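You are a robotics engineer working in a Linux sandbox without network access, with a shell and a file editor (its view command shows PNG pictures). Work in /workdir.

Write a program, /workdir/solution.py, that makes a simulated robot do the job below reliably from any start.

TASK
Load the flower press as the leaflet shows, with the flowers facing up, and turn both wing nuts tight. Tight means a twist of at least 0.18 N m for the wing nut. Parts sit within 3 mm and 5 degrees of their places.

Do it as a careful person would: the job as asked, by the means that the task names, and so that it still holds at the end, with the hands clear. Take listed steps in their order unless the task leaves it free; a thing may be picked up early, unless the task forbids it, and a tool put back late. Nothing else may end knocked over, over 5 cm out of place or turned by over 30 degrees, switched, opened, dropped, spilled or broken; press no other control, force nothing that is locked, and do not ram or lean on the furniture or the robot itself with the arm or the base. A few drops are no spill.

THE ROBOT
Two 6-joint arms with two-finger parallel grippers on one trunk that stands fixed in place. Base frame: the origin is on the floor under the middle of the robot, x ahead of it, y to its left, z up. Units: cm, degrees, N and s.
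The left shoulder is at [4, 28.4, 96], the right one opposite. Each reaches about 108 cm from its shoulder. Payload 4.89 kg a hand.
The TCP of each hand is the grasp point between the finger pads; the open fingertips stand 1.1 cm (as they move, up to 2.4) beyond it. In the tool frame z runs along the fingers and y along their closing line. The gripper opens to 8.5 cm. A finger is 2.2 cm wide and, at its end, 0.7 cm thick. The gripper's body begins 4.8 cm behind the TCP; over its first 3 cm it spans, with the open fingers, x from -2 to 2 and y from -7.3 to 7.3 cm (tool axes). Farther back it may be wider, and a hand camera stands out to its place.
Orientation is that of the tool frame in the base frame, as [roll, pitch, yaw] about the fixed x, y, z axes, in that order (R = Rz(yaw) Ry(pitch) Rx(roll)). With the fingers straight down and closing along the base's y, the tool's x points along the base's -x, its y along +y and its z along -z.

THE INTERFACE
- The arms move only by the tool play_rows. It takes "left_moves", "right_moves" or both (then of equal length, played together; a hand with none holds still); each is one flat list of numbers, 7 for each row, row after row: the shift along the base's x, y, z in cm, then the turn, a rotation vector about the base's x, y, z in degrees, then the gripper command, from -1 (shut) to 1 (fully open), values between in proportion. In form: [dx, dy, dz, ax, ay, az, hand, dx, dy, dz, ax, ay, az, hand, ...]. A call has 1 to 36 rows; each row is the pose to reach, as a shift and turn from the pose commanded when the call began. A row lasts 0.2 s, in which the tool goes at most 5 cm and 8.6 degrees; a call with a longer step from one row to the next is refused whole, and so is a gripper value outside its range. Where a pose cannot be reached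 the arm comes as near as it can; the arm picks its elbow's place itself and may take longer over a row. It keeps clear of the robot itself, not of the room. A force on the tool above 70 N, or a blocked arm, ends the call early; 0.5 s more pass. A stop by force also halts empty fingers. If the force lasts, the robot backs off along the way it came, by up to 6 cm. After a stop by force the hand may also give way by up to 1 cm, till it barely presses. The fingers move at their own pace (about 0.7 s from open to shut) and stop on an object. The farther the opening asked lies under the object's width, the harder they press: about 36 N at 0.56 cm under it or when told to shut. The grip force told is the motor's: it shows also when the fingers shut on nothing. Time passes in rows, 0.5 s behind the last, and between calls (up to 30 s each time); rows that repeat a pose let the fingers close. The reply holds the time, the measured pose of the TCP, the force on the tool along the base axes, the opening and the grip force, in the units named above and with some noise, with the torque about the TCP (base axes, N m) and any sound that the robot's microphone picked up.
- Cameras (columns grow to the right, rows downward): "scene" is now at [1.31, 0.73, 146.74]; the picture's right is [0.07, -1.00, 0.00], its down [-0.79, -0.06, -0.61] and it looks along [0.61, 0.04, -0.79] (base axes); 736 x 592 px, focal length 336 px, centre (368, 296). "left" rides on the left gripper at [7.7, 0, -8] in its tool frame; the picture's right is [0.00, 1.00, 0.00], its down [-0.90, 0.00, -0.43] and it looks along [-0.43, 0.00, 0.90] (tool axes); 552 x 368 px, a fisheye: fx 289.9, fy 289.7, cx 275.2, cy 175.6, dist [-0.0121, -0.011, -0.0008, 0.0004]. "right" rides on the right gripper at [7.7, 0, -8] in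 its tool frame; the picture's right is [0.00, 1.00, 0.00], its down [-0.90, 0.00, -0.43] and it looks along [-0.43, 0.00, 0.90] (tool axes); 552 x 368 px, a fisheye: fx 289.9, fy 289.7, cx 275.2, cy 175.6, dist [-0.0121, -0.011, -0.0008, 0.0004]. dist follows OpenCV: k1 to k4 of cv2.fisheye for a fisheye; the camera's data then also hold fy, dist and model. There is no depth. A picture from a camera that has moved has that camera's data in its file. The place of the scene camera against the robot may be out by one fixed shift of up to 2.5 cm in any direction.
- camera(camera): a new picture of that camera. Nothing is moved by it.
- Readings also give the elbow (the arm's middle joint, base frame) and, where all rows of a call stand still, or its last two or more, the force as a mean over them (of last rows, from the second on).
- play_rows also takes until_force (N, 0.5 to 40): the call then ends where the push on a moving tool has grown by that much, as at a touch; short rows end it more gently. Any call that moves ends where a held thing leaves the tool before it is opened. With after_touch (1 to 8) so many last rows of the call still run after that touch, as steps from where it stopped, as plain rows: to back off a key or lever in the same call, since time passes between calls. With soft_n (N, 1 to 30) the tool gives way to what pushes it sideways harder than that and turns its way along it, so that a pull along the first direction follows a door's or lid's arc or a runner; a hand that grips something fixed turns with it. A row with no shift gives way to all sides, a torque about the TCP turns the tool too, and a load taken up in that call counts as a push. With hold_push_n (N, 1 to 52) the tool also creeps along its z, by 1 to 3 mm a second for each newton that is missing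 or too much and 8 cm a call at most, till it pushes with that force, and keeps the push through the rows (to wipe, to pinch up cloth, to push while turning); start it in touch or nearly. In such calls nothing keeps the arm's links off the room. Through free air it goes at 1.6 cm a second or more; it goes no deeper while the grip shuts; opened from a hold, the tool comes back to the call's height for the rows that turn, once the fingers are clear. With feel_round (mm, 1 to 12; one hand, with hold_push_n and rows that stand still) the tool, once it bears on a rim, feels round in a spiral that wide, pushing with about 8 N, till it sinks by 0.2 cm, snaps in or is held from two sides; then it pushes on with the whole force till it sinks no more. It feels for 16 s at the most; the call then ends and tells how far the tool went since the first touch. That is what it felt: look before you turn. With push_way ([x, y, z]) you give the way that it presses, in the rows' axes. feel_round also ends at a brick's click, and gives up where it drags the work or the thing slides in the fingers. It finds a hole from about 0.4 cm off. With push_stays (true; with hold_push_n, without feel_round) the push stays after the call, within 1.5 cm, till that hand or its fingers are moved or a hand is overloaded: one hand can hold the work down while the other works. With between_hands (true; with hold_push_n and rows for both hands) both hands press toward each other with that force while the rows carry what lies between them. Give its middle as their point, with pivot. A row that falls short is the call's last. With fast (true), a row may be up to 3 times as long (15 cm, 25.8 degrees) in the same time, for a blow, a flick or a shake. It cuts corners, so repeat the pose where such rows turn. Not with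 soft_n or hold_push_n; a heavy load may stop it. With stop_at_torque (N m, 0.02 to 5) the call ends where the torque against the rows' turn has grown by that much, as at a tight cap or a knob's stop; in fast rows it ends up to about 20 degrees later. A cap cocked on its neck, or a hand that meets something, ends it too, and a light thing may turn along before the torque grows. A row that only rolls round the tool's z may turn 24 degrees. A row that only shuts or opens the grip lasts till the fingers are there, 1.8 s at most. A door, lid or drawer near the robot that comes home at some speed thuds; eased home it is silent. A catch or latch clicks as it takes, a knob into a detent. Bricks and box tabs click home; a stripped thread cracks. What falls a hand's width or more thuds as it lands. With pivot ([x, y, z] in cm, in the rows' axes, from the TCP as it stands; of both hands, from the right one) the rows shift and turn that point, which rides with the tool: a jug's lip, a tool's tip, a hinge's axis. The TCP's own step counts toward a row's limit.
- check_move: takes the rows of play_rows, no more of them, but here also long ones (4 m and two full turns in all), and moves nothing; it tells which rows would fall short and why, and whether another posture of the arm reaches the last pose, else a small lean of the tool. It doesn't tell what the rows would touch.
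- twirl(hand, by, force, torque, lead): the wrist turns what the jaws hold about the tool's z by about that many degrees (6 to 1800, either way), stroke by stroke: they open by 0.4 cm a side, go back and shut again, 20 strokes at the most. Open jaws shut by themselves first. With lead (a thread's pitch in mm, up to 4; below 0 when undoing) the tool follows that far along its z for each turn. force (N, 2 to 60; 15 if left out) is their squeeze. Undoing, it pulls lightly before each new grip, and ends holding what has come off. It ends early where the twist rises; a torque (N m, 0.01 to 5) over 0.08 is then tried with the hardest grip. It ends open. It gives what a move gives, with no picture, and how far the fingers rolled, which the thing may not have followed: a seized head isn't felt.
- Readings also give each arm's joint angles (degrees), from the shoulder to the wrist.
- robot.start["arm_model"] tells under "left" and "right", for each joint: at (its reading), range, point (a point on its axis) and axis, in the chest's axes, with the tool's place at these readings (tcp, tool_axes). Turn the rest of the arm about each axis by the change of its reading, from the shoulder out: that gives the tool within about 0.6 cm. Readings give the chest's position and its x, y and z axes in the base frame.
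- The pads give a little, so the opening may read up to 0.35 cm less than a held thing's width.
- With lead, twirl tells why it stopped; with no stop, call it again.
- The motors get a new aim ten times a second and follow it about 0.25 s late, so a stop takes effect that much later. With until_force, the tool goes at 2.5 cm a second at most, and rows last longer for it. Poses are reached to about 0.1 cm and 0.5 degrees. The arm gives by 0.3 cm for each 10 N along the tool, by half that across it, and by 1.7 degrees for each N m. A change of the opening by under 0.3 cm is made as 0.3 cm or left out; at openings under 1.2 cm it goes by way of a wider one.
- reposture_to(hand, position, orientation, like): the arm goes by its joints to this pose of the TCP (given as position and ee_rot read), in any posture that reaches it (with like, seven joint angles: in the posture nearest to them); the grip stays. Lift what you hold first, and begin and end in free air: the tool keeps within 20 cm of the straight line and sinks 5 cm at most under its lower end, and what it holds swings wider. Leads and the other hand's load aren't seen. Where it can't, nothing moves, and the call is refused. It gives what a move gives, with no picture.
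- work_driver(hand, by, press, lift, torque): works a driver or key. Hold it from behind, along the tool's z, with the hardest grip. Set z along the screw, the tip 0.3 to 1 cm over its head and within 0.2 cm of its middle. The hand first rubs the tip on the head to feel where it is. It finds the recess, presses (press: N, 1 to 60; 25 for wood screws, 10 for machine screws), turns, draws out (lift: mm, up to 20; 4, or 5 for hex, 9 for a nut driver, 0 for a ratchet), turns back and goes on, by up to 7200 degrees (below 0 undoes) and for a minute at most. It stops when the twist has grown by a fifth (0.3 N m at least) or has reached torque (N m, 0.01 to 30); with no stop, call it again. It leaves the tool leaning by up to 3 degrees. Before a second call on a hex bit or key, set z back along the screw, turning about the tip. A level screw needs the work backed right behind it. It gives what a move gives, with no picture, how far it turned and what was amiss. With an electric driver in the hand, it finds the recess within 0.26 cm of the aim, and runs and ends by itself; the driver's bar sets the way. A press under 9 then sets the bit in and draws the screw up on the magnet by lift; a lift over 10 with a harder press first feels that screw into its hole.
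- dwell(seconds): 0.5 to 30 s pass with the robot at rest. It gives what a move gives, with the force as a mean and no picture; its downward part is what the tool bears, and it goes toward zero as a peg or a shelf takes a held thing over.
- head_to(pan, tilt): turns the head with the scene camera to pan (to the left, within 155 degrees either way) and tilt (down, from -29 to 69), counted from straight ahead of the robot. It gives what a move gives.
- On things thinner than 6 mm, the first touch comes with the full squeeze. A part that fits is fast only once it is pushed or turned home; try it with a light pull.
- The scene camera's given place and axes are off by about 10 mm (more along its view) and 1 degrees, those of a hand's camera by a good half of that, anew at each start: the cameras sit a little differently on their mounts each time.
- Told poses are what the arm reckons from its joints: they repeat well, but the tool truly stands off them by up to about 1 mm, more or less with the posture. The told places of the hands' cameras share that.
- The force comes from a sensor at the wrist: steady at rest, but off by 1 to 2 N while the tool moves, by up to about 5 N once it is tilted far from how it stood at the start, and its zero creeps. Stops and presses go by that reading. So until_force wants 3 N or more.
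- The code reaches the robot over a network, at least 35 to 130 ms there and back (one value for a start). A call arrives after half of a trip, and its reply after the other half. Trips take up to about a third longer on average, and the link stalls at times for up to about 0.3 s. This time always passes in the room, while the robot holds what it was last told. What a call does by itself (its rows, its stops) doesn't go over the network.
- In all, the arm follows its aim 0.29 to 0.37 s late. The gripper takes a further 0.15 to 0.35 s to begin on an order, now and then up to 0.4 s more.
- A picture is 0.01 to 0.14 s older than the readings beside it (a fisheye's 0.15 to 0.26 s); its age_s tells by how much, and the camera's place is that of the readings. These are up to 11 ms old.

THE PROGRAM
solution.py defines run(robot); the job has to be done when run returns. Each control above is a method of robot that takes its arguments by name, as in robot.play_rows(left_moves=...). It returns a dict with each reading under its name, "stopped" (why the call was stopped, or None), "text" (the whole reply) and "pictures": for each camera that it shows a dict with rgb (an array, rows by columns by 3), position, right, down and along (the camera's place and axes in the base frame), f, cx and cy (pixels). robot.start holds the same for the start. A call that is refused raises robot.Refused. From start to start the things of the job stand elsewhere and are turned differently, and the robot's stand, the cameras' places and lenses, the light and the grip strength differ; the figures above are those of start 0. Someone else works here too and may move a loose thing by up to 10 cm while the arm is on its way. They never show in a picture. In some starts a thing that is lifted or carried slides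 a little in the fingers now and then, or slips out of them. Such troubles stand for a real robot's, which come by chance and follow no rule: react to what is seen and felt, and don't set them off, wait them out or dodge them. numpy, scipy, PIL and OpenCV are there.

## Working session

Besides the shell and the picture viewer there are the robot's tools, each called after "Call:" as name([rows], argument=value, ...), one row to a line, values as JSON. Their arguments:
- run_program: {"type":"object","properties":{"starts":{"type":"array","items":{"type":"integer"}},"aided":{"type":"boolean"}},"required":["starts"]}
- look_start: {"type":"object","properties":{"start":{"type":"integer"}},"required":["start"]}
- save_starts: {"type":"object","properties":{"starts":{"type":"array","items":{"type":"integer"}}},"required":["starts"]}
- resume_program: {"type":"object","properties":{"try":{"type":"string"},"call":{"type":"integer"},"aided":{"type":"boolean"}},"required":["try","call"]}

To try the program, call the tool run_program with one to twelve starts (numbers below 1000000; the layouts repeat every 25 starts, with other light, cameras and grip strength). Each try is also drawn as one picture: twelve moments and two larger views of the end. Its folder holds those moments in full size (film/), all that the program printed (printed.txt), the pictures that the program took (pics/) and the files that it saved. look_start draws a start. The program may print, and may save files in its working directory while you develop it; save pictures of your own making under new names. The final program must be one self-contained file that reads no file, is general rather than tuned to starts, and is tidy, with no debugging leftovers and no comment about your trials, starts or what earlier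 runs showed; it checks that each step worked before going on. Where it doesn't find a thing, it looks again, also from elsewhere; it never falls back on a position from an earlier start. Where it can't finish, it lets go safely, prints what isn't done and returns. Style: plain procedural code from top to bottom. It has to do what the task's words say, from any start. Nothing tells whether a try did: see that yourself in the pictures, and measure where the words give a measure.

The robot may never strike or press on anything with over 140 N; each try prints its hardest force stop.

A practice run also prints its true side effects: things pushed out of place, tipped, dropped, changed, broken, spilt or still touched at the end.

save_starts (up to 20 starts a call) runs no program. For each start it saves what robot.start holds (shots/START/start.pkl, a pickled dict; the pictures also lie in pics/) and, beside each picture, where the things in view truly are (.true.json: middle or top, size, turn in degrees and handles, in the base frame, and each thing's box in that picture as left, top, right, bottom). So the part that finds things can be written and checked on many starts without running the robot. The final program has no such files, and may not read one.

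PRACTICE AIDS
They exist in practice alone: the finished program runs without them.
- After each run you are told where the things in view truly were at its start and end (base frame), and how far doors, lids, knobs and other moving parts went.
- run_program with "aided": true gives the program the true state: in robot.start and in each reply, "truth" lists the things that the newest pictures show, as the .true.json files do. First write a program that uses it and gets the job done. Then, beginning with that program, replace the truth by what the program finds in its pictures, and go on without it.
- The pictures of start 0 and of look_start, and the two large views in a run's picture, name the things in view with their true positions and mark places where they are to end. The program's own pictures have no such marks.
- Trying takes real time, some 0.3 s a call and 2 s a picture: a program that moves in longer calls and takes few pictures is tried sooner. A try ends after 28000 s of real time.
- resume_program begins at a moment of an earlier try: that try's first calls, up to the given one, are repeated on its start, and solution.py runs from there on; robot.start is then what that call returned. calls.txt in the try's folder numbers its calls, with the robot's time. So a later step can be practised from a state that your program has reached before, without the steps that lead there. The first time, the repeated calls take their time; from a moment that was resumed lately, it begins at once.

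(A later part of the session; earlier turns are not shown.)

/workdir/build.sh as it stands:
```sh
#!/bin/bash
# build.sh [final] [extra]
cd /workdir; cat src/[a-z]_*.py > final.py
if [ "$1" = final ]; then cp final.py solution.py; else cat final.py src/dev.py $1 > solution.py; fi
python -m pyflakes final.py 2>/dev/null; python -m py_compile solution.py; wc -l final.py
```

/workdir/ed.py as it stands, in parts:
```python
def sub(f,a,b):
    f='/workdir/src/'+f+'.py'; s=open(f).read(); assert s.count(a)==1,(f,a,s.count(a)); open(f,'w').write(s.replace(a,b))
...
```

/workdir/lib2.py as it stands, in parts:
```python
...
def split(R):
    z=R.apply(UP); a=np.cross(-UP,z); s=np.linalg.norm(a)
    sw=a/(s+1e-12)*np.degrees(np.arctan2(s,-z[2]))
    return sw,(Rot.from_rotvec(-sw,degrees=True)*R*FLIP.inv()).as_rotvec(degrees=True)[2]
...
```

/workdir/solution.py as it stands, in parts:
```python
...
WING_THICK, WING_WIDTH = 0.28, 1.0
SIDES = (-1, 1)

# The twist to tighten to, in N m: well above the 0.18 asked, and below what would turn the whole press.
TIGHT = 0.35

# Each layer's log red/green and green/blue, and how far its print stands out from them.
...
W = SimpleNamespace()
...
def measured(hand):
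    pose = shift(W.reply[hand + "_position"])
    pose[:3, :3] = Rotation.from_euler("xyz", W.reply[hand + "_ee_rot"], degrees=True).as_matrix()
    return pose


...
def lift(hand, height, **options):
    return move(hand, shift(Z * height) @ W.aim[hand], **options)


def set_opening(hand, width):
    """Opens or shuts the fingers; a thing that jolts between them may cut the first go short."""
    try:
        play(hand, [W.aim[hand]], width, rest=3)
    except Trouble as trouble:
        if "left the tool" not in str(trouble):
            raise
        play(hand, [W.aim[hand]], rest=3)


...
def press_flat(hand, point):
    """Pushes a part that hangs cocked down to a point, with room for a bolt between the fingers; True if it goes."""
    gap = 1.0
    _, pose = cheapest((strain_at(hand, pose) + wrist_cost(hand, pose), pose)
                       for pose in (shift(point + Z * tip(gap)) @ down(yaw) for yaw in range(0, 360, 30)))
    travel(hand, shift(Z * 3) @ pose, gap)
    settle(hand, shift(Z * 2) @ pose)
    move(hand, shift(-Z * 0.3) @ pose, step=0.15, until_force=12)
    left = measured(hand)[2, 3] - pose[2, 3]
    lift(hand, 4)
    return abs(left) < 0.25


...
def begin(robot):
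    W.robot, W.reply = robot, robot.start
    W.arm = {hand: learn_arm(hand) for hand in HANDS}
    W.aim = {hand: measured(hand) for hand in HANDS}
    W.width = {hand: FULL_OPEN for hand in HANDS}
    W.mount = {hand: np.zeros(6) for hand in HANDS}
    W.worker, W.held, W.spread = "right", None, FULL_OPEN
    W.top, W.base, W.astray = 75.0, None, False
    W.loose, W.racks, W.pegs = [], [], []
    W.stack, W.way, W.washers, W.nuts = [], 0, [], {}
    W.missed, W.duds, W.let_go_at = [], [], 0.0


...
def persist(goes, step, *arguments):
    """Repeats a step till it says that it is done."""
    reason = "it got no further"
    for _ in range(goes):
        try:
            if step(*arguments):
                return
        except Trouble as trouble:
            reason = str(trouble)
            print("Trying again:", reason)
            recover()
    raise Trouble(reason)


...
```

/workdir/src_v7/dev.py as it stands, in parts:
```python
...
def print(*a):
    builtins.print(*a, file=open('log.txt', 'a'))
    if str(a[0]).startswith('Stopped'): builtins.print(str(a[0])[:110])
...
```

View /workdir/m.png

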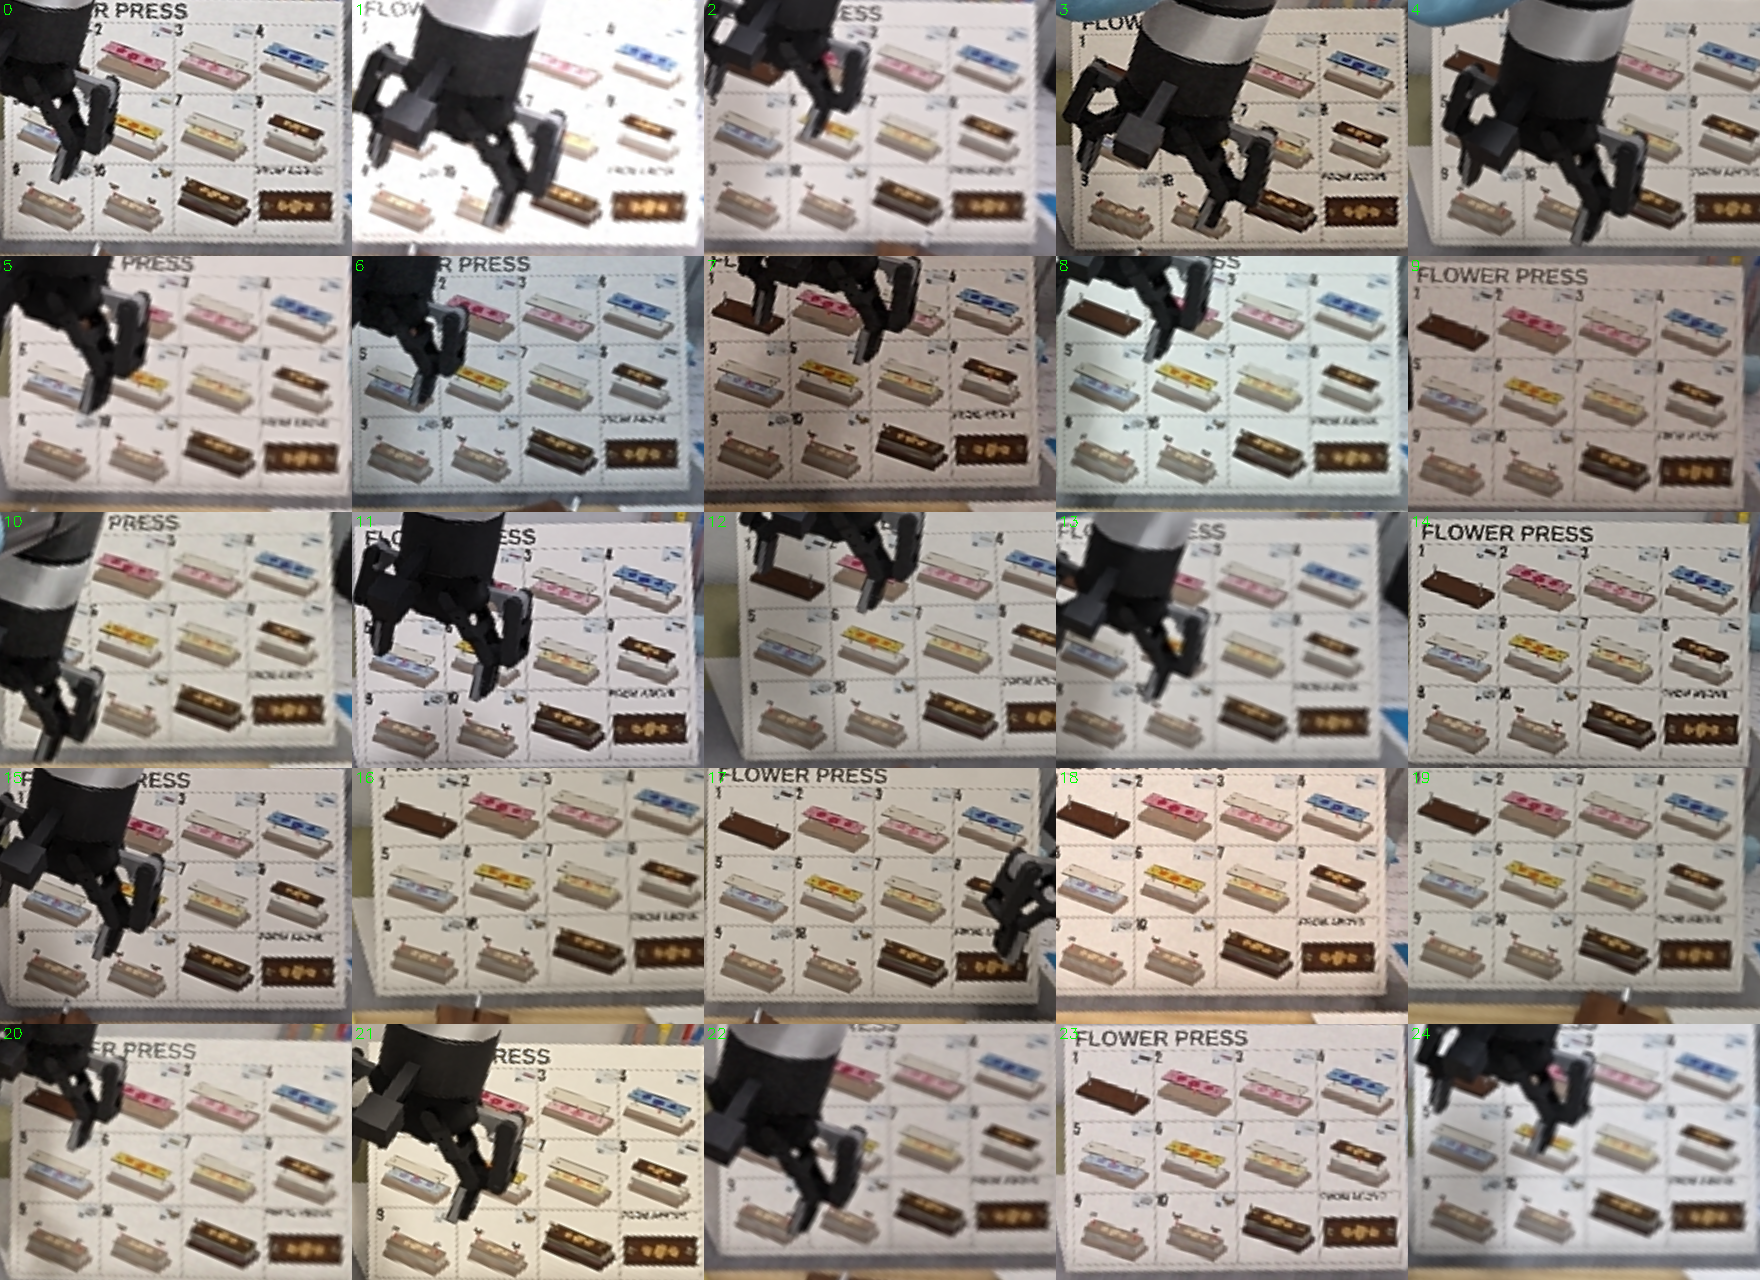

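```bash
cd /workdir && cat > /tmp/e.py <<'EOF'
from ed import *
sub('z_run', "W.top, W.base, W.astray = 75.0, None, False", "W.top, W.base, W.astray = USUAL_TABLE, None, False")
sub('a_head', "SIDES = (-1, 1)\n", "SIDES = (-1, 1)\n\n# A table's usual height. The search begins there; the board's own height is then measured.\nUSUAL_TABLE = 75.0\n")
sub('z_run', '''    """Repeats a step till it says that it is done."""''', '''    """Repeats a step till it says that it is done; a picture that no fit can use counts as a failed go."""''')
sub('z_run', '''        except Trouble as trouble:
            reason = str(trouble)''', '''        except (Trouble, ValueError, cv2.error) as trouble:
            reason = str(trouble)''')
sub('i_nuts', '''    lift(hand, 4)
    return max(twists) > TIGHT''', '''    lift(hand, 4)
    print(f"Wing nut {SIDES.index(side) + 1} took a twist of {max(twists):.2f} N m.")
    return max(twists) > TIGHT''')
EOF
cat ed.py | head -30; PYTHONPATH=. python /tmp/e.py; diff -r src src_v7; ./build.sh final; python -c "
import ast,sys
t=ast.parse(open('solution.py').read())
names={n.id for n in ast.walk(t) if isinstance(n,ast.Name) and isinstance(n.ctx,ast.Load)}
print('unused:',[f.name for f in t.body if isinstance(f,ast.FunctionDef) and f.name not in names])
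st={n.id for s in t.body if isinstance(s,ast.Assign) for n in ast.walk(s) if isinstance(n,ast.Name) and isinstance(n.ctx,ast.Store)}
print(st-names)
import solution; print('imports ok')
"; grep -n "open(\|pickle\|truth" solution.py
```

```text
def sub(f,a,b):
    f='/workdir/src/'+f+'.py'; s=open(f).read(); assert s.count(a)==1,(f,a,s.count(a)); open(f,'w').write(s.replace(a,b))
def redo(f,name,new):
    import re
    f='/workdir/src/'+f+'.py'; s=open(f).read(); m=re.search(r'^def '+name+r'\(.*?(?=^\S|\Z)',s[:],re.S|re.M)
    m=re.search(r'^def '+name+r'\(.*\n(?:(?:[ \t].*)?\n)*',s,re.M); open(f,'w').write(s[:m.start()]+(new.strip('\n')+'\n\n\n' if new else '')+s[m.end():])
diff -r src/a_head.py src_v7/a_head.py
35,37d34
< # A table's usual height. The search begins there; the board's own height is then measured.
< USUAL_TABLE = 75.0
< 
diff -r src/i_nuts.py src_v7/i_nuts.py
279d278
<     print(f"Wing nut {SIDES.index(side) + 1} took a twist of {max(twists):.2f} N m.")
diff -r src/z_run.py src_v7/z_run.py
10c10
<     W.top, W.base, W.astray = USUAL_TABLE, None, False
---
>     W.top, W.base, W.astray = 75.0, None, False
38c38
<     """Repeats a step till it says that it is done; a picture that no fit can use counts as a failed go."""
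---
>     """Repeats a step till it says that it is done."""
44c44
<         except (Trouble, ValueError, cv2.error) as trouble:
---
>         except Trouble as trouble:
2097 final.py
unused: ['run']
set()
imports ok
```

Call:
run_program(starts=[423,424,426,428,430,432,434,436,438,440,442,444])

```text
start 423: the program ran to its end; ended at 1154 s after 528 calls; force stops 0; side effects: none; picture: runs/047_start423/film.png
truly, at the start (base frame, cm): press base middle [59.0, -33.0, 78.2], turned -90.0 degrees; pink flower blotter middle [49.9, -6.5, 76.2], turned -90.0 degrees; plain blotter middle [58.3, -6.5, 76.2], turned -90.0 degrees; blue flower blotter middle [58.3, -59.5, 76.2], turned -90.0 degrees; plain blotter middle [41.5, -6.5, 76.2], turned -90.0 degrees; yellow flower blotter middle [66.7, -6.5, 76.3], turned -90.0 degrees; plain blotter middle [66.7, -59.5, 76.3], turned -90.0 degrees; press plate middle [49.9, -59.5, 76.6], turned -90.0 degrees; washer middle [42.0, -55.5, 75.9], turned -90.0 degrees; washer middle [42.0, -63.5, 75.9], turned -90.0 degrees; wing nut middle [49.3, -36.5, 75.7], turned -110.0 degrees; wing nut middle [52.5, -30.7, 75.8], turned -71.0 degrees; flower pressing board middle [54.0, -33.0, 75.1], turned -90.0 degrees; grey silicone mat middle [62.8, -35.3, 74.1], turned 180.0 degrees
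truly, at the end (base frame, cm): press base middle [59.1, -33.1, 78.2], turned -91.0 degrees; pink flower blotter middle [59.1, -33.1, 77.0], turned -91.0 degrees; plain blotter middle [59.0, -33.2, 78.2], turned -91.0 degrees; blue flower blotter middle [59.0, -33.2, 77.8], turned -91.0 degrees; plain blotter middle [59.1, -33.1, 77.4], turned -91.0 degrees; yellow flower blotter middle [59.0, -33.2, 78.6], turned -91.0 degrees; plain blotter middle [59.0, -33.1, 79.0], turned -91.0 degrees; press plate middle [59.0, -33.2, 79.8], turned -91.0 degrees; washer middle [59.2, -25.1, 80.5], turned -69.0 degrees; washer middle [58.9, -41.1, 80.5], turned -24.0 degrees; wing nut middle [59.2, -25.1, 81.6], turned -112.0 degrees; wing nut middle [58.9, -41.1, 81.6], turned 98.0 degrees
Wing nut 2 took a twist of 0.36 N m.
Wing nut 1 took a twist of 0.35 N m.
Wing nut 2 took a twist of 0.39 N m.

start 424: the program ran to its end; ended at 1308 s after 572 calls; force stops 0; side effects: none; picture: runs/047_start424/film.png
truly, at the start (base frame, cm): press base middle [68.2, 14.1, 78.2], turned -51.0 degrees; pink flower blotter middle [47.0, 23.6, 76.2], turned -45.0 degrees; plain blotter middle [52.9, 29.6, 76.2], turned -45.0 degrees; blue flower blotter middle [90.4, -7.9, 76.2], turned -45.0 degrees; plain blotter middle [41.0, 17.7, 76.2], turned -45.0 degrees; yellow flower blotter middle [58.8, 35.5, 76.3], turned -45.0 degrees; plain blotter middle [96.3, -2.0, 76.3], turned -45.0 degrees; press plate middle [84.4, -13.9, 76.6], turned -45.0 degrees; washer middle [76.0, -16.6, 75.9], turned -45.0 degrees; washer middle [81.7, -22.3, 75.9], turned -45.0 degrees; wing nut middle [61.0, 8.8, 75.7], turned -92.0 degrees; wing nut middle [63.5,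 1.5, 75.7], turned 3.0 degrees; stencil wallet middle [81.0, 53.4, 90.7], turned -135.0 degrees; cling film box middle [71.3, 63.5, 93.2], turned -135.0 degrees; baking paper roll middle [75.7, 60.8, 88.8], turned -135.0 degrees; grey silicone mat middle [76.4, 12.4, 74.1], turned -135.0 degrees
truly, at the end (base frame, cm): press base middle [68.5, 14.4, 78.2], turned -54.0 degrees; pink flower blotter middle [68.5, 14.2, 77.0], turned -54.0 degrees; plain blotter middle [68.5, 14.3, 78.2], turned -54.0 degrees; blue flower blotter middle [68.5, 14.3, 77.8], turned -54.0 degrees; plain blotter middle [68.4, 14.4, 77.4], turned -54.0 degrees; yellow flower blotter middle [68.5, 14.3, 78.6], turned -54.0 degrees; plain blotter middle [68.5, 14.5, 79.0], turned -54.0 degrees; press plate middle [68.5, 14.4, 79.8], turned -54.0 degrees; washer middle [63.8, 20.8, 80.5], turned -137.0 degrees; washer middle [73.2, 7.8, 80.5], turned 133.0 degrees; wing nut middle [73.2, 7.9, 81.6], turned 87.0 degrees; wing nut middle [63.8, 20.8, 81.6], turned 94.0 degrees; cling film box middle [71.4, 63.6, 93.1], turned -135.0 degrees; transfer tape roll middle [73.7, 75.5, 90.7], turned -135.0 degrees; baking paper roll middle [75.8, 60.9, 88.7], turned -135.0 degrees
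Wing nut 2 took a twist of 0.36 N m.
Wing nut 1 took a twist of 0.26 N m.
Wing nut 1 took a twist of 0.36 N m.
Wing nut 2 took a twist of 0.35 N m.

start 426: the program ran to its end; ended at 1410 s after 597 calls; force stops 0; side effects: none; picture: runs/047_start426/film.png
truly, at the start (base frame, cm): press base middle [67.7, 16.6, 78.2], turned -121.0 degrees; pink flower blotter middle [46.9, 23.6, 76.2], turned -45.0 degrees; plain blotter middle [52.9, 29.6, 76.2], turned -45.0 degrees; blue flower blotter middle [90.4, -7.9, 76.2], turned -45.0 degrees; plain blotter middle [41.0, 17.7, 76.2], turned -45.0 degrees; yellow flower blotter middle [58.8, 35.5, 76.3], turned -45.0 degrees; plain blotter middle [96.3, -2.0, 76.3], turned -45.0 degrees; press plate middle [84.4, -13.8, 76.6], turned -45.0 degrees; washer middle [76.0, -16.6, 75.9], turned -45.0 degrees; washer middle [81.7, -22.3, 75.9], turned -45.0 degrees; wing nut middle [74.4, 3.6, 75.8], turned -13.0 degrees; wing nut middle [70.8, 6.0, 75.8], turned -157.0 degrees; flower pressing board middle [68.6, 7.8, 75.1], turned -45.0 degrees; grey silicone mat middle [76.4, 12.5, 74.1], turned -135.0 degrees
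truly, at the end (base frame, cm): press base middle [67.8, 16.4, 78.2], turned -122.0 degrees; pink flower blotter middle [67.9, 16.5, 77.0], turned -122.0 degrees; plain blotter middle [67.8, 16.5, 78.2], turned -122.0 degrees; blue flower blotter middle [67.8, 16.5, 77.8], turned -122.0 degrees; plain blotter middle [67.8, 16.5, 77.4], turned -122.0 degrees; yellow flower blotter middle [67.8, 16.4, 78.6], turned -122.0 degrees; plain blotter middle [67.8, 16.4, 79.0], turned -122.0 degrees; press plate middle [67.8, 16.5, 79.8], turned -122.0 degrees; washer middle [72.0, 23.2, 80.5], turned 152.0 degrees; washer middle [63.6, 9.6, 80.5], turned -145.0 degrees; wing nut middle [63.6, 9.6, 81.5], turned 81.0 degrees; wing nut middle [72.0, 23.2, 81.6], turned -90.0 degrees; cling film box middle [71.4, 63.6, 93.1], turned -135.0 degrees; transfer tape roll middle [73.7, 75.5, 90.6], turned -135.0 degrees; baking paper roll middle [75.8, 60.9, 88.7], turned -135.0 degrees
Wing nut 2 took a twist of 0.37 N m.
Wing nut 1 took a twist of 0.36 N m.
Wing nut 2 took a twist of 0.36 N m.

start 428: the program ran to its end; ended at 1384 s after 599 calls; force stops 0; side effects: none; picture: runs/047_start428/film.png
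truly, at the start (base frame, cm): press base middle [69.1, 2.8, 78.2], turned -113.0 degrees; pink flower blotter middle [46.9, 9.5, 76.2], turned -45.0 degrees; plain blotter middle [52.9, 15.4, 76.2], turned -45.0 degrees; blue flower blotter middle [90.4, -22.0, 76.2], turned -45.0 degrees; plain blotter middle [41.0, 3.5, 76.2], turned -45.0 degrees; yellow flower blotter middle [58.8, 21.4, 76.3], turned -45.0 degrees; plain blotter middle [96.3, -16.1, 76.3], turned -45.0 degrees; press plate middle [84.4, -28.0, 76.6], turned -45.0 degrees; washer middle [76.0, -30.7, 75.9], turned -45.0 degrees; washer middle [81.7, -36.4, 75.9], turned -45.0 degrees; wing nut middle [75.1, -7.4, 75.8], turned 75.0 degrees; wing nut middle [72.6, -14.6, 75.8], turned 91.0 degrees; stencil wallet middle [81.0, 39.3, 90.7], turned -135.0 degrees; flower pressing board middle [68.6, -6.4, 75.1], turned -45.0 degrees; cling film box middle [71.3, 49.4, 93.2], turned -135.0 degrees; baking paper roll middle [75.7, 46.7, 88.8], turned -135.0 degrees
truly, at the end (base frame, cm): press base middle [69.5, 3.0, 78.2], turned -115.0 degrees; pink flower blotter middle [69.6, 3.1, 77.0], turned -114.0 degrees; plain blotter middle [69.6, 3.1, 77.4], turned -114.0 degrees; blue flower blotter middle [69.5, 3.0, 77.8], turned -115.0 degrees; plain blotter middle [69.6, 3.0, 78.2], turned -115.0 degrees; yellow flower blotter middle [69.6, 3.0, 78.6], turned -115.0 degrees; plain blotter middle [69.6, 3.0, 79.0], turned -114.0 degrees; press plate middle [69.6, 3.0, 79.8], turned -115.0 degrees; washer middle [66.2, -4.2, 80.5], turned -1.0 degrees; wing nut middle [72.8, 10.3, 81.6], turned 95.0 degrees; wing nut middle [66.2, -4.2, 81.5], turned 85.0 degrees; cling film box middle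 [71.4, 49.5, 93.1], turned -135.0 degrees; transfer tape roll middle [73.7, 61.4, 90.6], turned -135.0 degrees
Trying again: stopped in row 5 (right hand): the held thing left the tool; the commanded pose is now the measured one
Trying again: stopped in row 3 (right hand): the held thing left the tool; the commanded pose is now the measured one
Wing nut 2 took a twist of 0.37 N m.
Wing nut 1 took a twist of 0.23 N m.
Wing nut 1 took a twist of 0.35 N m.
Wing nut 2 took a twist of 0.37 N m.

start 430: the program ran to its end; ended at 1305 s after 553 calls; force stops 0; side effects: none; picture: runs/047_start430/film.png
truly, at the start (base frame, cm): press base middle [67.7, 27.8, 78.2], turned -55.0 degrees; pink flower blotter middle [43.4, 34.2, 76.2], turned -45.0 degrees; plain blotter middle [49.3, 40.2, 76.2], turned -45.0 degrees; blue flower blotter middle [86.8, 2.7, 76.2], turned -45.0 degrees; plain blotter middle [37.5, 28.3, 76.2], turned -45.0 degrees; yellow flower blotter middle [55.3, 46.1, 76.3], turned -45.0 degrees; plain blotter middle [92.8, 8.6, 76.3], turned -45.0 degrees; press plate middle [80.9, -3.2, 76.6], turned -45.0 degrees; washer middle [72.5, -6.0, 75.9], turned -45.0 degrees; washer middle [78.1, -11.7, 75.9], turned -45.0 degrees; wing nut middle [54.0, 18.5, 75.7], turned 19.0 degrees; wing nut middle [63.5, 15.9, 75.8], turned -171.0 degrees; stencil wallet middle [77.4, 64.0, 90.7], turned -135.0 degrees; grey silicone mat middle [72.9, 23.1, 74.1], turned -135.0 degrees; flower press leaflet middle [91.5, 33.6, 87.4], turned -45.0 degrees; flower pressing board middle [65.0, 18.4, 75.1], turned -45.0 degrees
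truly, at the end (base frame, cm): press base middle [67.8, 27.6, 78.2], turned -57.0 degrees; pink flower blotter middle [67.9, 27.6, 77.0], turned -57.0 degrees; plain blotter middle [67.8, 27.5, 77.4], turned -57.0 degrees; blue flower blotter middle [67.8, 27.5, 77.8], turned -57.0 degrees; plain blotter middle [67.9, 27.6, 79.0], turned -57.0 degrees; yellow flower blotter middle [67.7, 27.6, 78.6], turned -57.0 degrees; plain blotter middle [67.8, 27.5, 78.2], turned -57.0 degrees; press plate middle [67.9, 27.5, 79.8], turned -58.0 degrees; washer middle [63.5, 34.4, 80.5], turned -80.0 degrees; washer middle [72.1, 20.9, 80.5], turned 100.0 degrees; wing nut middle [72.1, 20.9, 81.6], turned 83.0 degrees; wing nut middle [63.5, 34.4, 81.6], turned 105.0 degrees; cling film box middle [67.8, 74.2, 93.1], turned -135.0 degrees; baking paper roll middle [72.2, 71.5, 88.7], turned -135.0 degrees; stencil wallet middle [77.6, 64.2, 90.6], turned -135.0 degrees; transfer tape roll middle [70.1, 86.2, 90.6], turned -135.0 degrees
Wing nut 2 took a twist of 0.38 N m.
Wing nut 1 took a twist of 0.39 N m.
Wing nut 2 took a twist of 0.37 N m.

start 432: the program ran to its end; ended at 1444 s after 590 calls; force stops 0; side effects: none; picture: runs/047_start432/film.png
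truly, at the start (base frame, cm): press base middle [72.6, 15.1, 78.2], turned -56.0 degrees; pink flower blotter middle [43.4, 27.2, 76.2], turned -45.0 degrees; plain blotter middle [49.4, 33.1, 76.2], turned -45.0 degrees; blue flower blotter middle [86.8, -4.4, 76.2], turned -45.0 degrees; plain blotter middle [37.5, 21.2, 76.2], turned -45.0 degrees; yellow flower blotter middle [55.3, 39.0, 76.3], turned -45.0 degrees; plain blotter middle [92.8, 1.6, 76.3], turned -45.0 degrees; press plate middle [80.9, -10.3, 76.6], turned -45.0 degrees; washer middle [72.5, -13.1, 75.9], turned -45.0 degrees; washer middle [78.1, -18.7, 75.9], turned -45.0 degrees; wing nut middle [68.2, 3.3, 75.8], turned -5.0 degrees; wing nut middle [59.7, 6.8, 75.7], turned -30.0 degrees; flower press leaflet middle [91.6, 26.5, 87.4], turned -45.0 degrees; grey silicone mat middle [72.9, 16.0, 74.1], turned -135.0 degrees; flower pressing board middle [65.1, 11.3, 75.1], turned -45.0 degrees; stencil wallet middle [77.5, 57.0, 90.7], turned -135.0 degrees
truly, at the end (base frame, cm): press base middle [73.2, 14.9, 78.2], turned -58.0 degrees; pink flower blotter middle [73.3, 15.0, 77.0], turned -58.0 degrees; plain blotter middle [73.2, 14.8, 77.4], turned -58.0 degrees; blue flower blotter middle [73.2, 14.9, 77.8], turned -58.0 degrees; plain blotter middle [73.2, 14.9, 78.2], turned -58.0 degrees; yellow flower blotter middle [73.1, 14.9, 78.6], turned -58.0 degrees; plain blotter middle [73.2, 14.8, 79.0], turned -58.0 degrees; press plate middle [73.2, 14.8, 79.8], turned -58.0 degrees; washer middle [68.9, 21.7, 80.5], turned 99.0 degrees; washer middle [77.4, 8.1, 80.5], turned -34.0 degrees; wing nut middle [69.0, 21.7, 81.6], turned 98.0 degrees; wing nut middle [77.4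, 8.1, 81.6], turned -145.0 degrees; cling film box middle [67.8, 67.1, 93.1], turned -135.0 degrees; baking paper roll middle [72.3, 64.5, 88.7], turned -135.0 degrees; transfer tape roll middle [70.1, 79.1, 90.6], turned -135.0 degrees; stencil wallet middle [77.6, 57.1, 90.6], turned -135.0 degrees
Wing nut 2 took a twist of 0.26 N m.
Wing nut 2 took a twist of 0.35 N m.
Wing nut 1 took a twist of 0.35 N m.
Wing nut 2 took a twist of 0.39 N m.

start 434: the program ran to its end; ended at 1248 s after 542 calls; force stops 0; side effects: none; picture: runs/047_start434/film.png
truly, at the start (base frame, cm): press base middle [59.7, -27.0, 78.2], turned -32.0 degrees; pink flower blotter middle [49.9, -6.5, 76.2], turned -90.0 degrees; plain blotter middle [58.3, -6.5, 76.2], turned -90.0 degrees; blue flower blotter middle [58.3, -59.5, 76.2], turned -90.0 degrees; plain blotter middle [41.5, -6.5, 76.2], turned -90.0 degrees; yellow flower blotter middle [66.7, -6.5, 76.3], turned -90.0 degrees; plain blotter middle [66.7, -59.5, 76.3], turned -90.0 degrees; press plate middle [49.9, -59.5, 76.6], turned -90.0 degrees; washer middle [42.0, -55.5, 75.9], turned -90.0 degrees; washer middle [42.0, -63.5, 75.9], turned -90.0 degrees; wing nut middle [45.7, -26.4, 75.7], turned -108.0 degrees; wing nut middle [48.1, -40.4, 75.7], turned -26.0 degrees; flower pressing board middle [54.0, -33.0, 75.1], turned -90.0 degrees; grey silicone mat middle [62.8, -35.2, 74.1], turned 180.0 degrees
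truly, at the end (base frame, cm): press base middle [60.2, -26.9, 78.2], turned -34.0 degrees; pink flower blotter middle [60.3, -26.9, 77.0], turned -34.0 degrees; plain blotter middle [60.2, -27.0, 78.2], turned -34.0 degrees; blue flower blotter middle [60.2, -27.0, 77.8], turned -34.0 degrees; plain blotter middle [60.3, -27.0, 77.4], turned -34.0 degrees; yellow flower blotter middle [60.2, -27.0, 78.6], turned -34.0 degrees; plain blotter middle [60.2, -27.0, 79.0], turned -34.0 degrees; press plate middle [60.2, -27.0, 79.8], turned -35.0 degrees; washer middle [53.6, -22.4, 80.5], turned -10.0 degrees; washer middle [66.8, -31.3, 80.5], turned -160.0 degrees; wing nut middle [66.8, -31.4, 81.6], turned 107.0 degrees; wing nut middle [53.6, -22.4, 81.5], turned 121.0 degrees
Wing nut 2 took a twist of 0.35 N m.
Wing nut 1 took a twist of 0.35 N m.
Wing nut 2 took a twist of 0.38 N m.

start 436: the program ran to its end; ended at 1274 s after 568 calls; force stops 0; side effects: none; picture: runs/047_start436/film.png
truly, at the start (base frame, cm): press base middle [72.1, 25.5, 78.2], turned -45.0 degrees; pink flower blotter middle [46.9, 37.8, 76.2], turned -45.0 degrees; plain blotter middle [52.9, 43.7, 76.2], turned -45.0 degrees; blue flower blotter middle [90.4, 6.2, 76.2], turned -45.0 degrees; plain blotter middle [41.0, 31.8, 76.2], turned -45.0 degrees; yellow flower blotter middle [58.8, 49.6, 76.3], turned -45.0 degrees; plain blotter middle [96.3, 12.2, 76.3], turned -45.0 degrees; press plate middle [84.4, 0.3, 76.6], turned -45.0 degrees; washer middle [76.0, -2.5, 75.9], turned -45.0 degrees; washer middle [81.7, -8.1, 75.9], turned -45.0 degrees; wing nut middle [65.0, 16.0, 75.7], turned -17.0 degrees; wing nut middle [68.4, 19.0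, 75.8], turned 45.0 degrees; grey silicone mat middle [76.4, 26.6, 74.1], turned -135.0 degrees; flower pressing board middle [68.6, 21.9, 75.1], turned -45.0 degrees; flower press leaflet middle [95.1, 37.1, 87.4], turned -45.0 degrees; stencil wallet middle [81.0, 67.6, 90.7], turned -135.0 degrees
truly, at the end (base frame, cm): press base middle [72.4, 25.4, 78.2], turned -47.0 degrees; pink flower blotter middle [72.4, 25.4, 77.0], turned -47.0 degrees; plain blotter middle [72.4, 25.3, 77.4], turned -48.0 degrees; blue flower blotter middle [72.4, 25.3, 77.8], turned -48.0 degrees; plain blotter middle [72.4, 25.5, 78.2], turned -48.0 degrees; yellow flower blotter middle [72.5, 25.4, 78.6], turned -48.0 degrees; plain blotter middle [72.4, 25.4, 79.0], turned -47.0 degrees; press plate middle [72.5, 25.4, 79.8], turned -47.0 degrees; washer middle [67.0, 31.3, 80.5], turned 110.0 degrees; washer middle [77.8, 19.5, 80.5], turned -70.0 degrees; wing nut middle [77.9, 19.5, 81.6], turned 48.0 degrees; wing nut middle [67.0, 31.3, 81.6], turned 109.0 degrees; cling film box middle [71.4, 77.7, 93.1], turned -135.0 degrees; baking paper roll middle [75.8, 75.1, 88.7], turned -135.0 degrees; stencil wallet middle [81.1, 67.7, 90.6], turned -135.0 degrees
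Wing nut 2 took a twist of 0.36 N m.
Wing nut 1 took a twist of 0.35 N m.
Wing nut 2 took a twist of 0.35 N m.

start 438: the program ran to its end; ended at 1264 s after 569 calls; force stops 0; side effects: none; picture: runs/047_start438/film.png
truly, at the start (base frame, cm): press base middle [75.9, 0.9, 78.2], turned 101.0 degrees; pink flower blotter middle [46.9, 16.6, 76.2], turned -45.0 degrees; plain blotter middle [52.9, 22.5, 76.2], turned -45.0 degrees; blue flower blotter middle [90.4, -15.0, 76.2], turned -45.0 degrees; plain blotter middle [41.0, 10.6, 76.2], turned -45.0 degrees; yellow flower blotter middle [58.8, 28.4, 76.3], turned -45.0 degrees; plain blotter middle [96.3, -9.0, 76.3], turned -45.0 degrees; press plate middle [84.4, -20.9, 76.6], turned -45.0 degrees; washer middle [76.0, -23.7, 75.9], turned -45.0 degrees; washer middle [81.7, -29.3, 75.9], turned -45.0 degrees; wing nut middle [68.5, -8.2, 75.7], turned -59.0 degrees; wing nut middle [62.7, -5.9, 75.7], turned -72.0 degrees; flower pressing board middle [68.6, 0.7, 75.1], turned -45.0 degrees; grey silicone mat middle [76.4, 5.4, 74.1], turned -135.0 degrees
truly, at the end (base frame, cm): press base middle [76.2, 1.2, 78.2], turned 99.0 degrees; pink flower blotter middle [76.1, 1.2, 77.0], turned -81.0 degrees; plain blotter middle [76.1, 1.2, 78.2], turned -81.0 degrees; blue flower blotter middle [76.1, 1.2, 77.8], turned -80.0 degrees; plain blotter middle [76.1, 1.2, 77.4], turned -81.0 degrees; yellow flower blotter middle [76.1, 1.2, 78.6], turned -80.0 degrees; plain blotter middle [76.2, 1.2, 79.0], turned -80.0 degrees; press plate middle [76.2, 1.2, 79.8], turned -80.0 degrees; washer middle [74.9, 9.1, 80.5], turned 124.0 degrees; washer middle [77.5,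 -6.7, 80.5], turned -116.0 degrees; wing nut middle [74.9, 9.1, 81.6], turned -48.0 degrees; wing nut middle [77.5, -6.7, 81.5], turned 73.0 degrees; cling film box middle [71.4, 56.5, 93.1], turned -135.0 degrees; transfer tape roll middle [73.7, 68.5, 90.6], turned -135.0 degrees; baking paper roll middle [75.8, 53.9, 88.7], turned -135.0 degrees
Wing nut 2 took a twist of 0.37 N m.
Wing nut 1 took a twist of 0.39 N m.
Wing nut 2 took a twist of 0.38 N m.

start 440: the program ran to its end; ended at 1308 s after 568 calls; force stops 0; side effects: none; picture: runs/047_start440/film.png
truly, at the start (base frame, cm): press base middle [64.9, 14.1, 78.2], turned 57.0 degrees; pink flower blotter middle [43.4, 20.1, 76.2], turned -45.0 degrees; plain blotter middle [49.4, 26.0, 76.2], turned -45.0 degrees; blue flower blotter middle [86.8, -11.5, 76.2], turned -45.0 degrees; plain blotter middle [37.5, 14.1, 76.2], turned -45.0 degrees; yellow flower blotter middle [55.3, 32.0, 76.3], turned -45.0 degrees; plain blotter middle [92.8, -5.5, 76.3], turned -45.0 degrees; press plate middle [80.9, -17.4, 76.6], turned -45.0 degrees; washer middle [72.5, -20.2, 75.9], turned -45.0 degrees; washer middle [78.1, -25.8, 75.9], turned -45.0 degrees; wing nut middle [65.8, -0.7, 75.8], turned 59.0 degrees; wing nut middle [64.8, -7.0, 75.7], turned -99.0 degrees; stencil wallet middle [77.5, 49.9, 90.7], turned -135.0 degrees; cling film box middle [67.8, 60.0, 93.2], turned -135.0 degrees; flower pressing board middle [65.1, 4.2, 75.1], turned -45.0 degrees; baking paper roll middle [72.2, 57.3, 88.8], turned -135.0 degrees
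truly, at the end (base frame, cm): press base middle [65.8, 13.8, 78.2], turned 51.0 degrees; pink flower blotter middle [65.7, 13.8, 77.0], turned -130.0 degrees; plain blotter middle [65.8, 13.8, 78.2], turned -130.0 degrees; blue flower blotter middle [65.7, 13.8, 77.8], turned -130.0 degrees; plain blotter middle [65.7, 13.8, 77.4], turned -130.0 degrees; yellow flower blotter middle [65.8, 13.8, 78.6], turned -130.0 degrees; plain blotter middle [65.8, 13.8, 79.0], turned -130.0 degrees; press plate middle [65.8, 13.8, 79.8], turned -129.0 degrees; washer middle [70.9, 20.0, 80.6], turned 72.0 degrees; washer middle [60.7, 7.6, 80.5], turned -63.0 degrees; wing nut middle [70.9, 20.0, 81.6], turned 80.0 degrees; wing nut middle [60.7, 7.6, 81.5], turned -105.0 degrees; cling film box middle [67.8, 60.0, 93.1], turned -135.0 degrees; transfer tape roll middle [70.2, 72.0, 90.6], turned -135.0 degrees; baking paper roll middle [72.2, 57.4, 88.7], turned -135.0 degrees; grey woven basket middle [74.6, 61.4, 85.8], turned -135.0 degrees
Wing nut 2 took a twist of 0.38 N m.
Wing nut 1 took a twist of 0.37 N m.
Wing nut 2 took a twist of 0.35 N m.

start 442: the program ran to its end; ended at 1213 s after 531 calls; force stops 0; side effects: none; picture: runs/047_start442/film.png
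truly, at the start (base frame, cm): press base middle [50.2, -33.5, 78.2], turned 36.0 degrees; pink flower blotter middle [39.9, -11.5, 76.2], turned -90.0 degrees; plain blotter middle [48.3, -11.5, 76.2], turned -90.0 degrees; blue flower blotter middle [48.3, -64.5, 76.2], turned -90.0 degrees; plain blotter middle [31.5, -11.5, 76.2], turned -90.0 degrees; yellow flower blotter middle [56.7, -11.5, 76.3], turned -90.0 degrees; plain blotter middle [56.7, -64.5, 76.3], turned -90.0 degrees; press plate middle [39.9, -64.5, 76.6], turned -90.0 degrees; washer middle [32.0, -60.5, 75.9], turned -90.0 degrees; washer middle [32.0, -68.5, 75.9], turned -90.0 degrees; wing nut middle [36.5, -33.0, 75.9], turned -90.0 degrees; wing nut middle [42.5, -46.1, 75.8], turned 39.0 degrees; large blue mat middle [35.5, -91.0, 74.0], turned 174.0 degrees; cling film box middle [85.4, -0.5, 93.2], turned -180.0 degrees; stencil wallet middle [85.0, -14.5, 90.7], turned -180.0 degrees; baking paper roll middle [86.5, -5.5, 88.8], turned -180.0 degrees
truly, at the end (base frame, cm): press base middle [50.3, -33.0, 78.2], turned 33.0 degrees; pink flower blotter middle [50.3, -33.0, 77.0], turned -147.0 degrees; plain blotter middle [50.3, -33.0, 77.4], turned -147.0 degrees; blue flower blotter middle [50.3, -33.0, 77.8], turned -147.0 degrees; plain blotter middle [50.3, -33.0, 79.0], turned -147.0 degrees; yellow flower blotter middle [50.3, -33.0, 78.6], turned -147.0 degrees; plain blotter middle [50.3, -33.0, 78.2], turned -147.0 degrees; press plate middle [50.3, -33.1, 79.8], turned -147.0 degrees; washer middle [57.1, -28.7, 80.5], turned 54.0 degrees; washer middle [43.7, -37.4, 80.5], turned -125.0 degrees; wing nut middle [43.6, -37.4, 81.5], turned -146.0 degrees;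 wing nut middle [57.0, -28.7, 81.6], turned -123.0 degrees
Wing nut 2 took a twist of 0.35 N m.
Wing nut 1 took a twist of 0.35 N m.
Wing nut 2 took a twist of 0.40 N m.

start 444: the program ran to its end; ended at 1249 s after 537 calls; force stops 0; side effects: none; picture: runs/047_start444/film.png
truly, at the start (base frame, cm): press base middle [51.9, -39.2, 78.2], turned 142.0 degrees; pink flower blotter middle [39.9, -6.5, 76.2], turned -90.0 degrees; plain blotter middle [48.3, -6.5, 76.2], turned -90.0 degrees; blue flower blotter middle [48.3, -59.5, 76.2], turned -90.0 degrees; plain blotter middle [31.5, -6.5, 76.2], turned -90.0 degrees; yellow flower blotter middle [56.7, -6.5, 76.3], turned -90.0 degrees; plain blotter middle [56.7, -59.5, 76.3], turned -90.0 degrees; press plate middle [39.9, -59.5, 76.6], turned -90.0 degrees; washer middle [32.0, -55.5, 75.9], turned -90.0 degrees; washer middle [32.0, -63.5, 75.9], turned -90.0 degrees; wing nut middle [35.9, -31.4, 75.7], turned -177.0 degrees; wing nut middle [42.1, -25.7, 75.8], turned -45.0 degrees; flower pressing board middle [44.0, -33.0, 75.1], turned -90.0 degrees; grey silicone mat middle [52.8, -35.2, 74.1], turned 180.0 degrees; flower press leaflet middle [73.5, -41.0, 87.4], turned -90.0 degrees
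truly, at the end (base frame, cm): press base middle [51.9, -39.2, 78.2], turned 135.0 degrees; pink flower blotter middle [52.0, -39.1, 77.0], turned -45.0 degrees; plain blotter middle [51.9, -39.1, 78.2], turned -45.0 degrees; blue flower blotter middle [52.0, -39.2, 77.8], turned -45.0 degrees; plain blotter middle [51.9, -39.1, 77.4], turned -45.0 degrees; yellow flower blotter middle [51.9, -39.2, 78.6], turned -45.0 degrees; plain blotter middle [51.9, -39.2, 79.0], turned -45.0 degrees; press plate middle [51.9, -39.1, 79.8], turned -45.0 degrees; washer middle [46.2, -33.5, 80.5], turned -23.0 degrees; washer middle [57.6, -44.7, 80.5], turned 158.0 degrees; wing nut middle [57.6, -44.8, 81.6], turned 79.0 degrees; wing nut middle [46.2, -33.5, 81.5], turned -130.0 degrees
Wing nut 2 took a twist of 0.37 N m.
Wing nut 1 took a twist of 0.38 N m.
Wing nut 2 took a twist of 0.37 N m.
```

```bash
cd /workdir && cmp solution.py final.py && echo same; ls runs/047_start428 runs/047_start428/film; ls runs/047_start428/pics | tail -6; cat runs/047_start428/printed.txt; grep -n "left the tool" runs/047_start428/calls.txt | cut -c1-200 | head; head -3 runs/047_start428/calls.txt | cut -c1-200
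```

```text
same
runs/047_start428:
calls.txt
film
film.png
pics
printed.txt
solution.py

runs/047_start428/film:
00_0s.png
01_52s.png
02_99s.png
03_171s.png
04_246s.png
05_348s.png
06_440s.png
07_609s.png
08_845s.png
09_1103s.png
10_1225s.png
11_1384s.png
608_right.json
608_right.png
624_right.json
624_right.png
639_right.json
639_right.png
Trying again: stopped in row 5 (right hand): the held thing left the tool; the commanded pose is now the measured one
Trying again: stopped in row 3 (right hand): the held thing left the tool; the commanded pose is now the measured one
Wing nut 2 took a twist of 0.37 N m.
Wing nut 1 took a twist of 0.23 N m.
Wing nut 1 took a twist of 0.35 N m.
Wing nut 2 took a twist of 0.37 N m.
1 0.3 s camera
2 0.5 s camera
3 10.4 s play_rows
```

View /workdir/runs/047_start428/film.png

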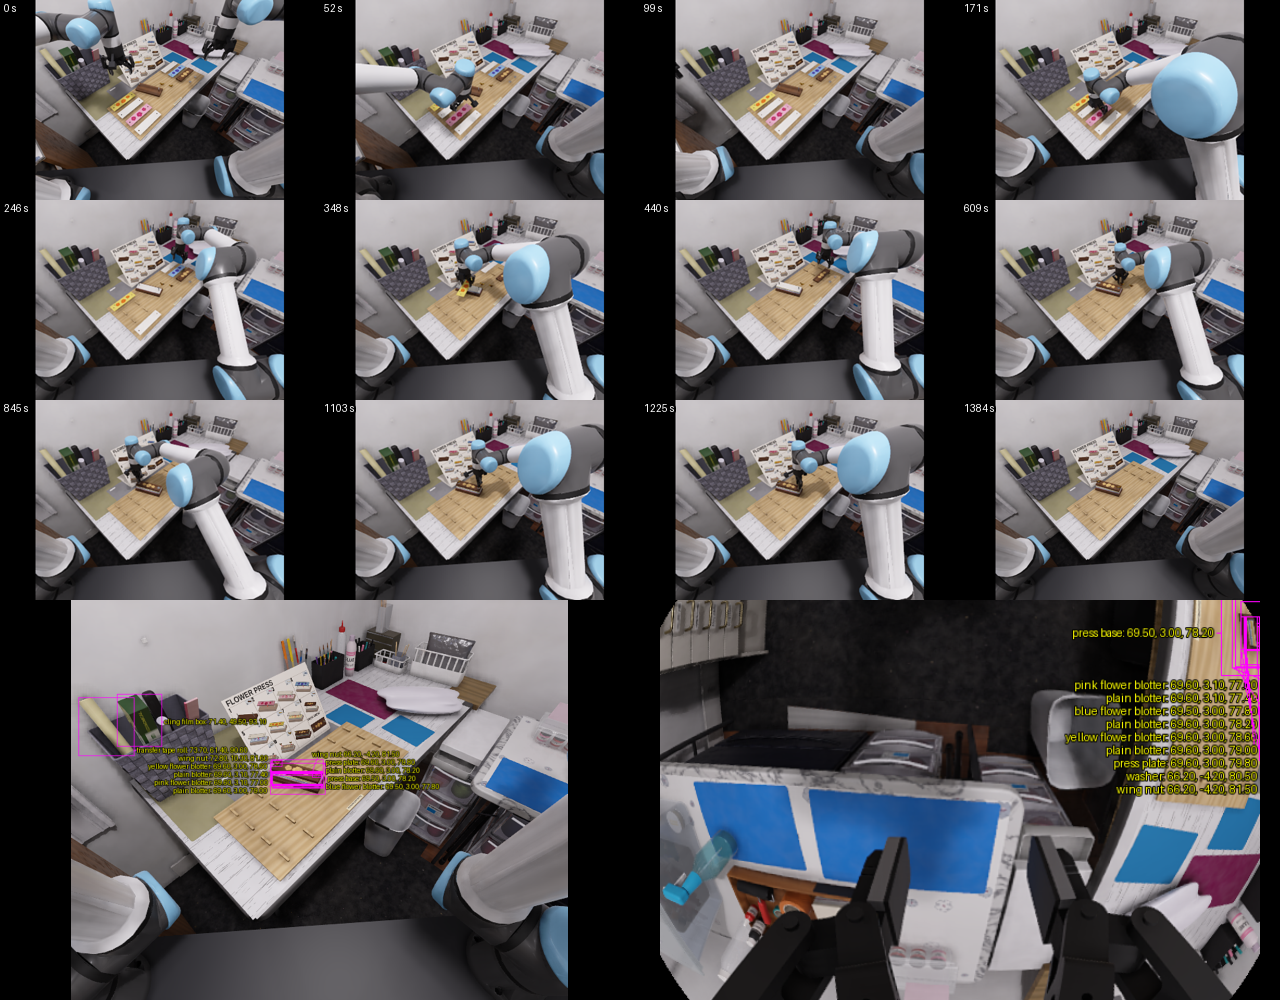

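```bash
cd /workdir && cat > endm.py <<'EOF'
import sys,glob,cv2,numpy as np
ims=[]
for d in sorted(glob.glob(f'runs/{sys.argv[1]}_start*')):
    f=sorted(glob.glob(d+'/pics/*_left.png')+glob.glob(d+'/pics/*_right.png'))[-1]
    im=cv2.imread(f)[40:290,40:512]
    im=cv2.resize(im,None,fx=1.35,fy=1.35,interpolation=cv2.INTER_CUBIC)
    cv2.putText(im,d.split('start')[1],(4,20),0,0.7,(0,255,0),2); ims.append(im)
while len(ims)%3: ims.append(ims[0]*0)
cv2.imwrite('m.png',np.vstack([np.hstack(ims[i:i+3]) for i in range(0,len(ims),3)]))
EOF
python endm.py 047
cat > upm.py <<'EOF'
# per try: the picture in which each colour's print is largest and lies over the press (last such picture)
import sys,glob,cv2,numpy as np
rows=[]
for d in sorted(glob.glob(f'runs/{sys.argv[1]}_start*')):
    fs=sorted(glob.glob(d+'/pics/*_left.png')+glob.glob(d+'/pics/*_right.png'))
    ims=[cv2.imread(f) for f in fs]; row=[]
    for lo,hi,smin in ((150,176,110),(98,125,120),(21,33,175)):
        best=None
        for i,im in enumerate(ims):
            h=cv2.cvtColor(im[60:260,100:452],cv2.COLOR_BGR2HSV)
            n=((h[...,0]>=lo)&(h[...,0]<=hi)&(h[...,1]>smin)&(h[...,2]>110)).sum()
            if n>1500: best=i if best is None or i<len(ims)*0.68 else best
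        im=ims[best or 0][30:290,40:512]; im=cv2.resize(im,None,fx=.62,fy=.62,interpolation=cv2.INTER_AREA)
        cv2.putText(im,d.split('start')[1]+':'+fs[best or 0].split('/')[-1][:3],(4,16),0,0.5,(0,255,0),2); row.append(im)
    rows.append(np.hstack(row))
while len(rows)%2: rows.append(rows[0]*0)
cv2.imwrite('m2.png',np.vstack([np.hstack(rows[i:i+2]) for i in range(0,len(rows),2)]))
EOF
python upm.py 047
```

```text
(no output)
```

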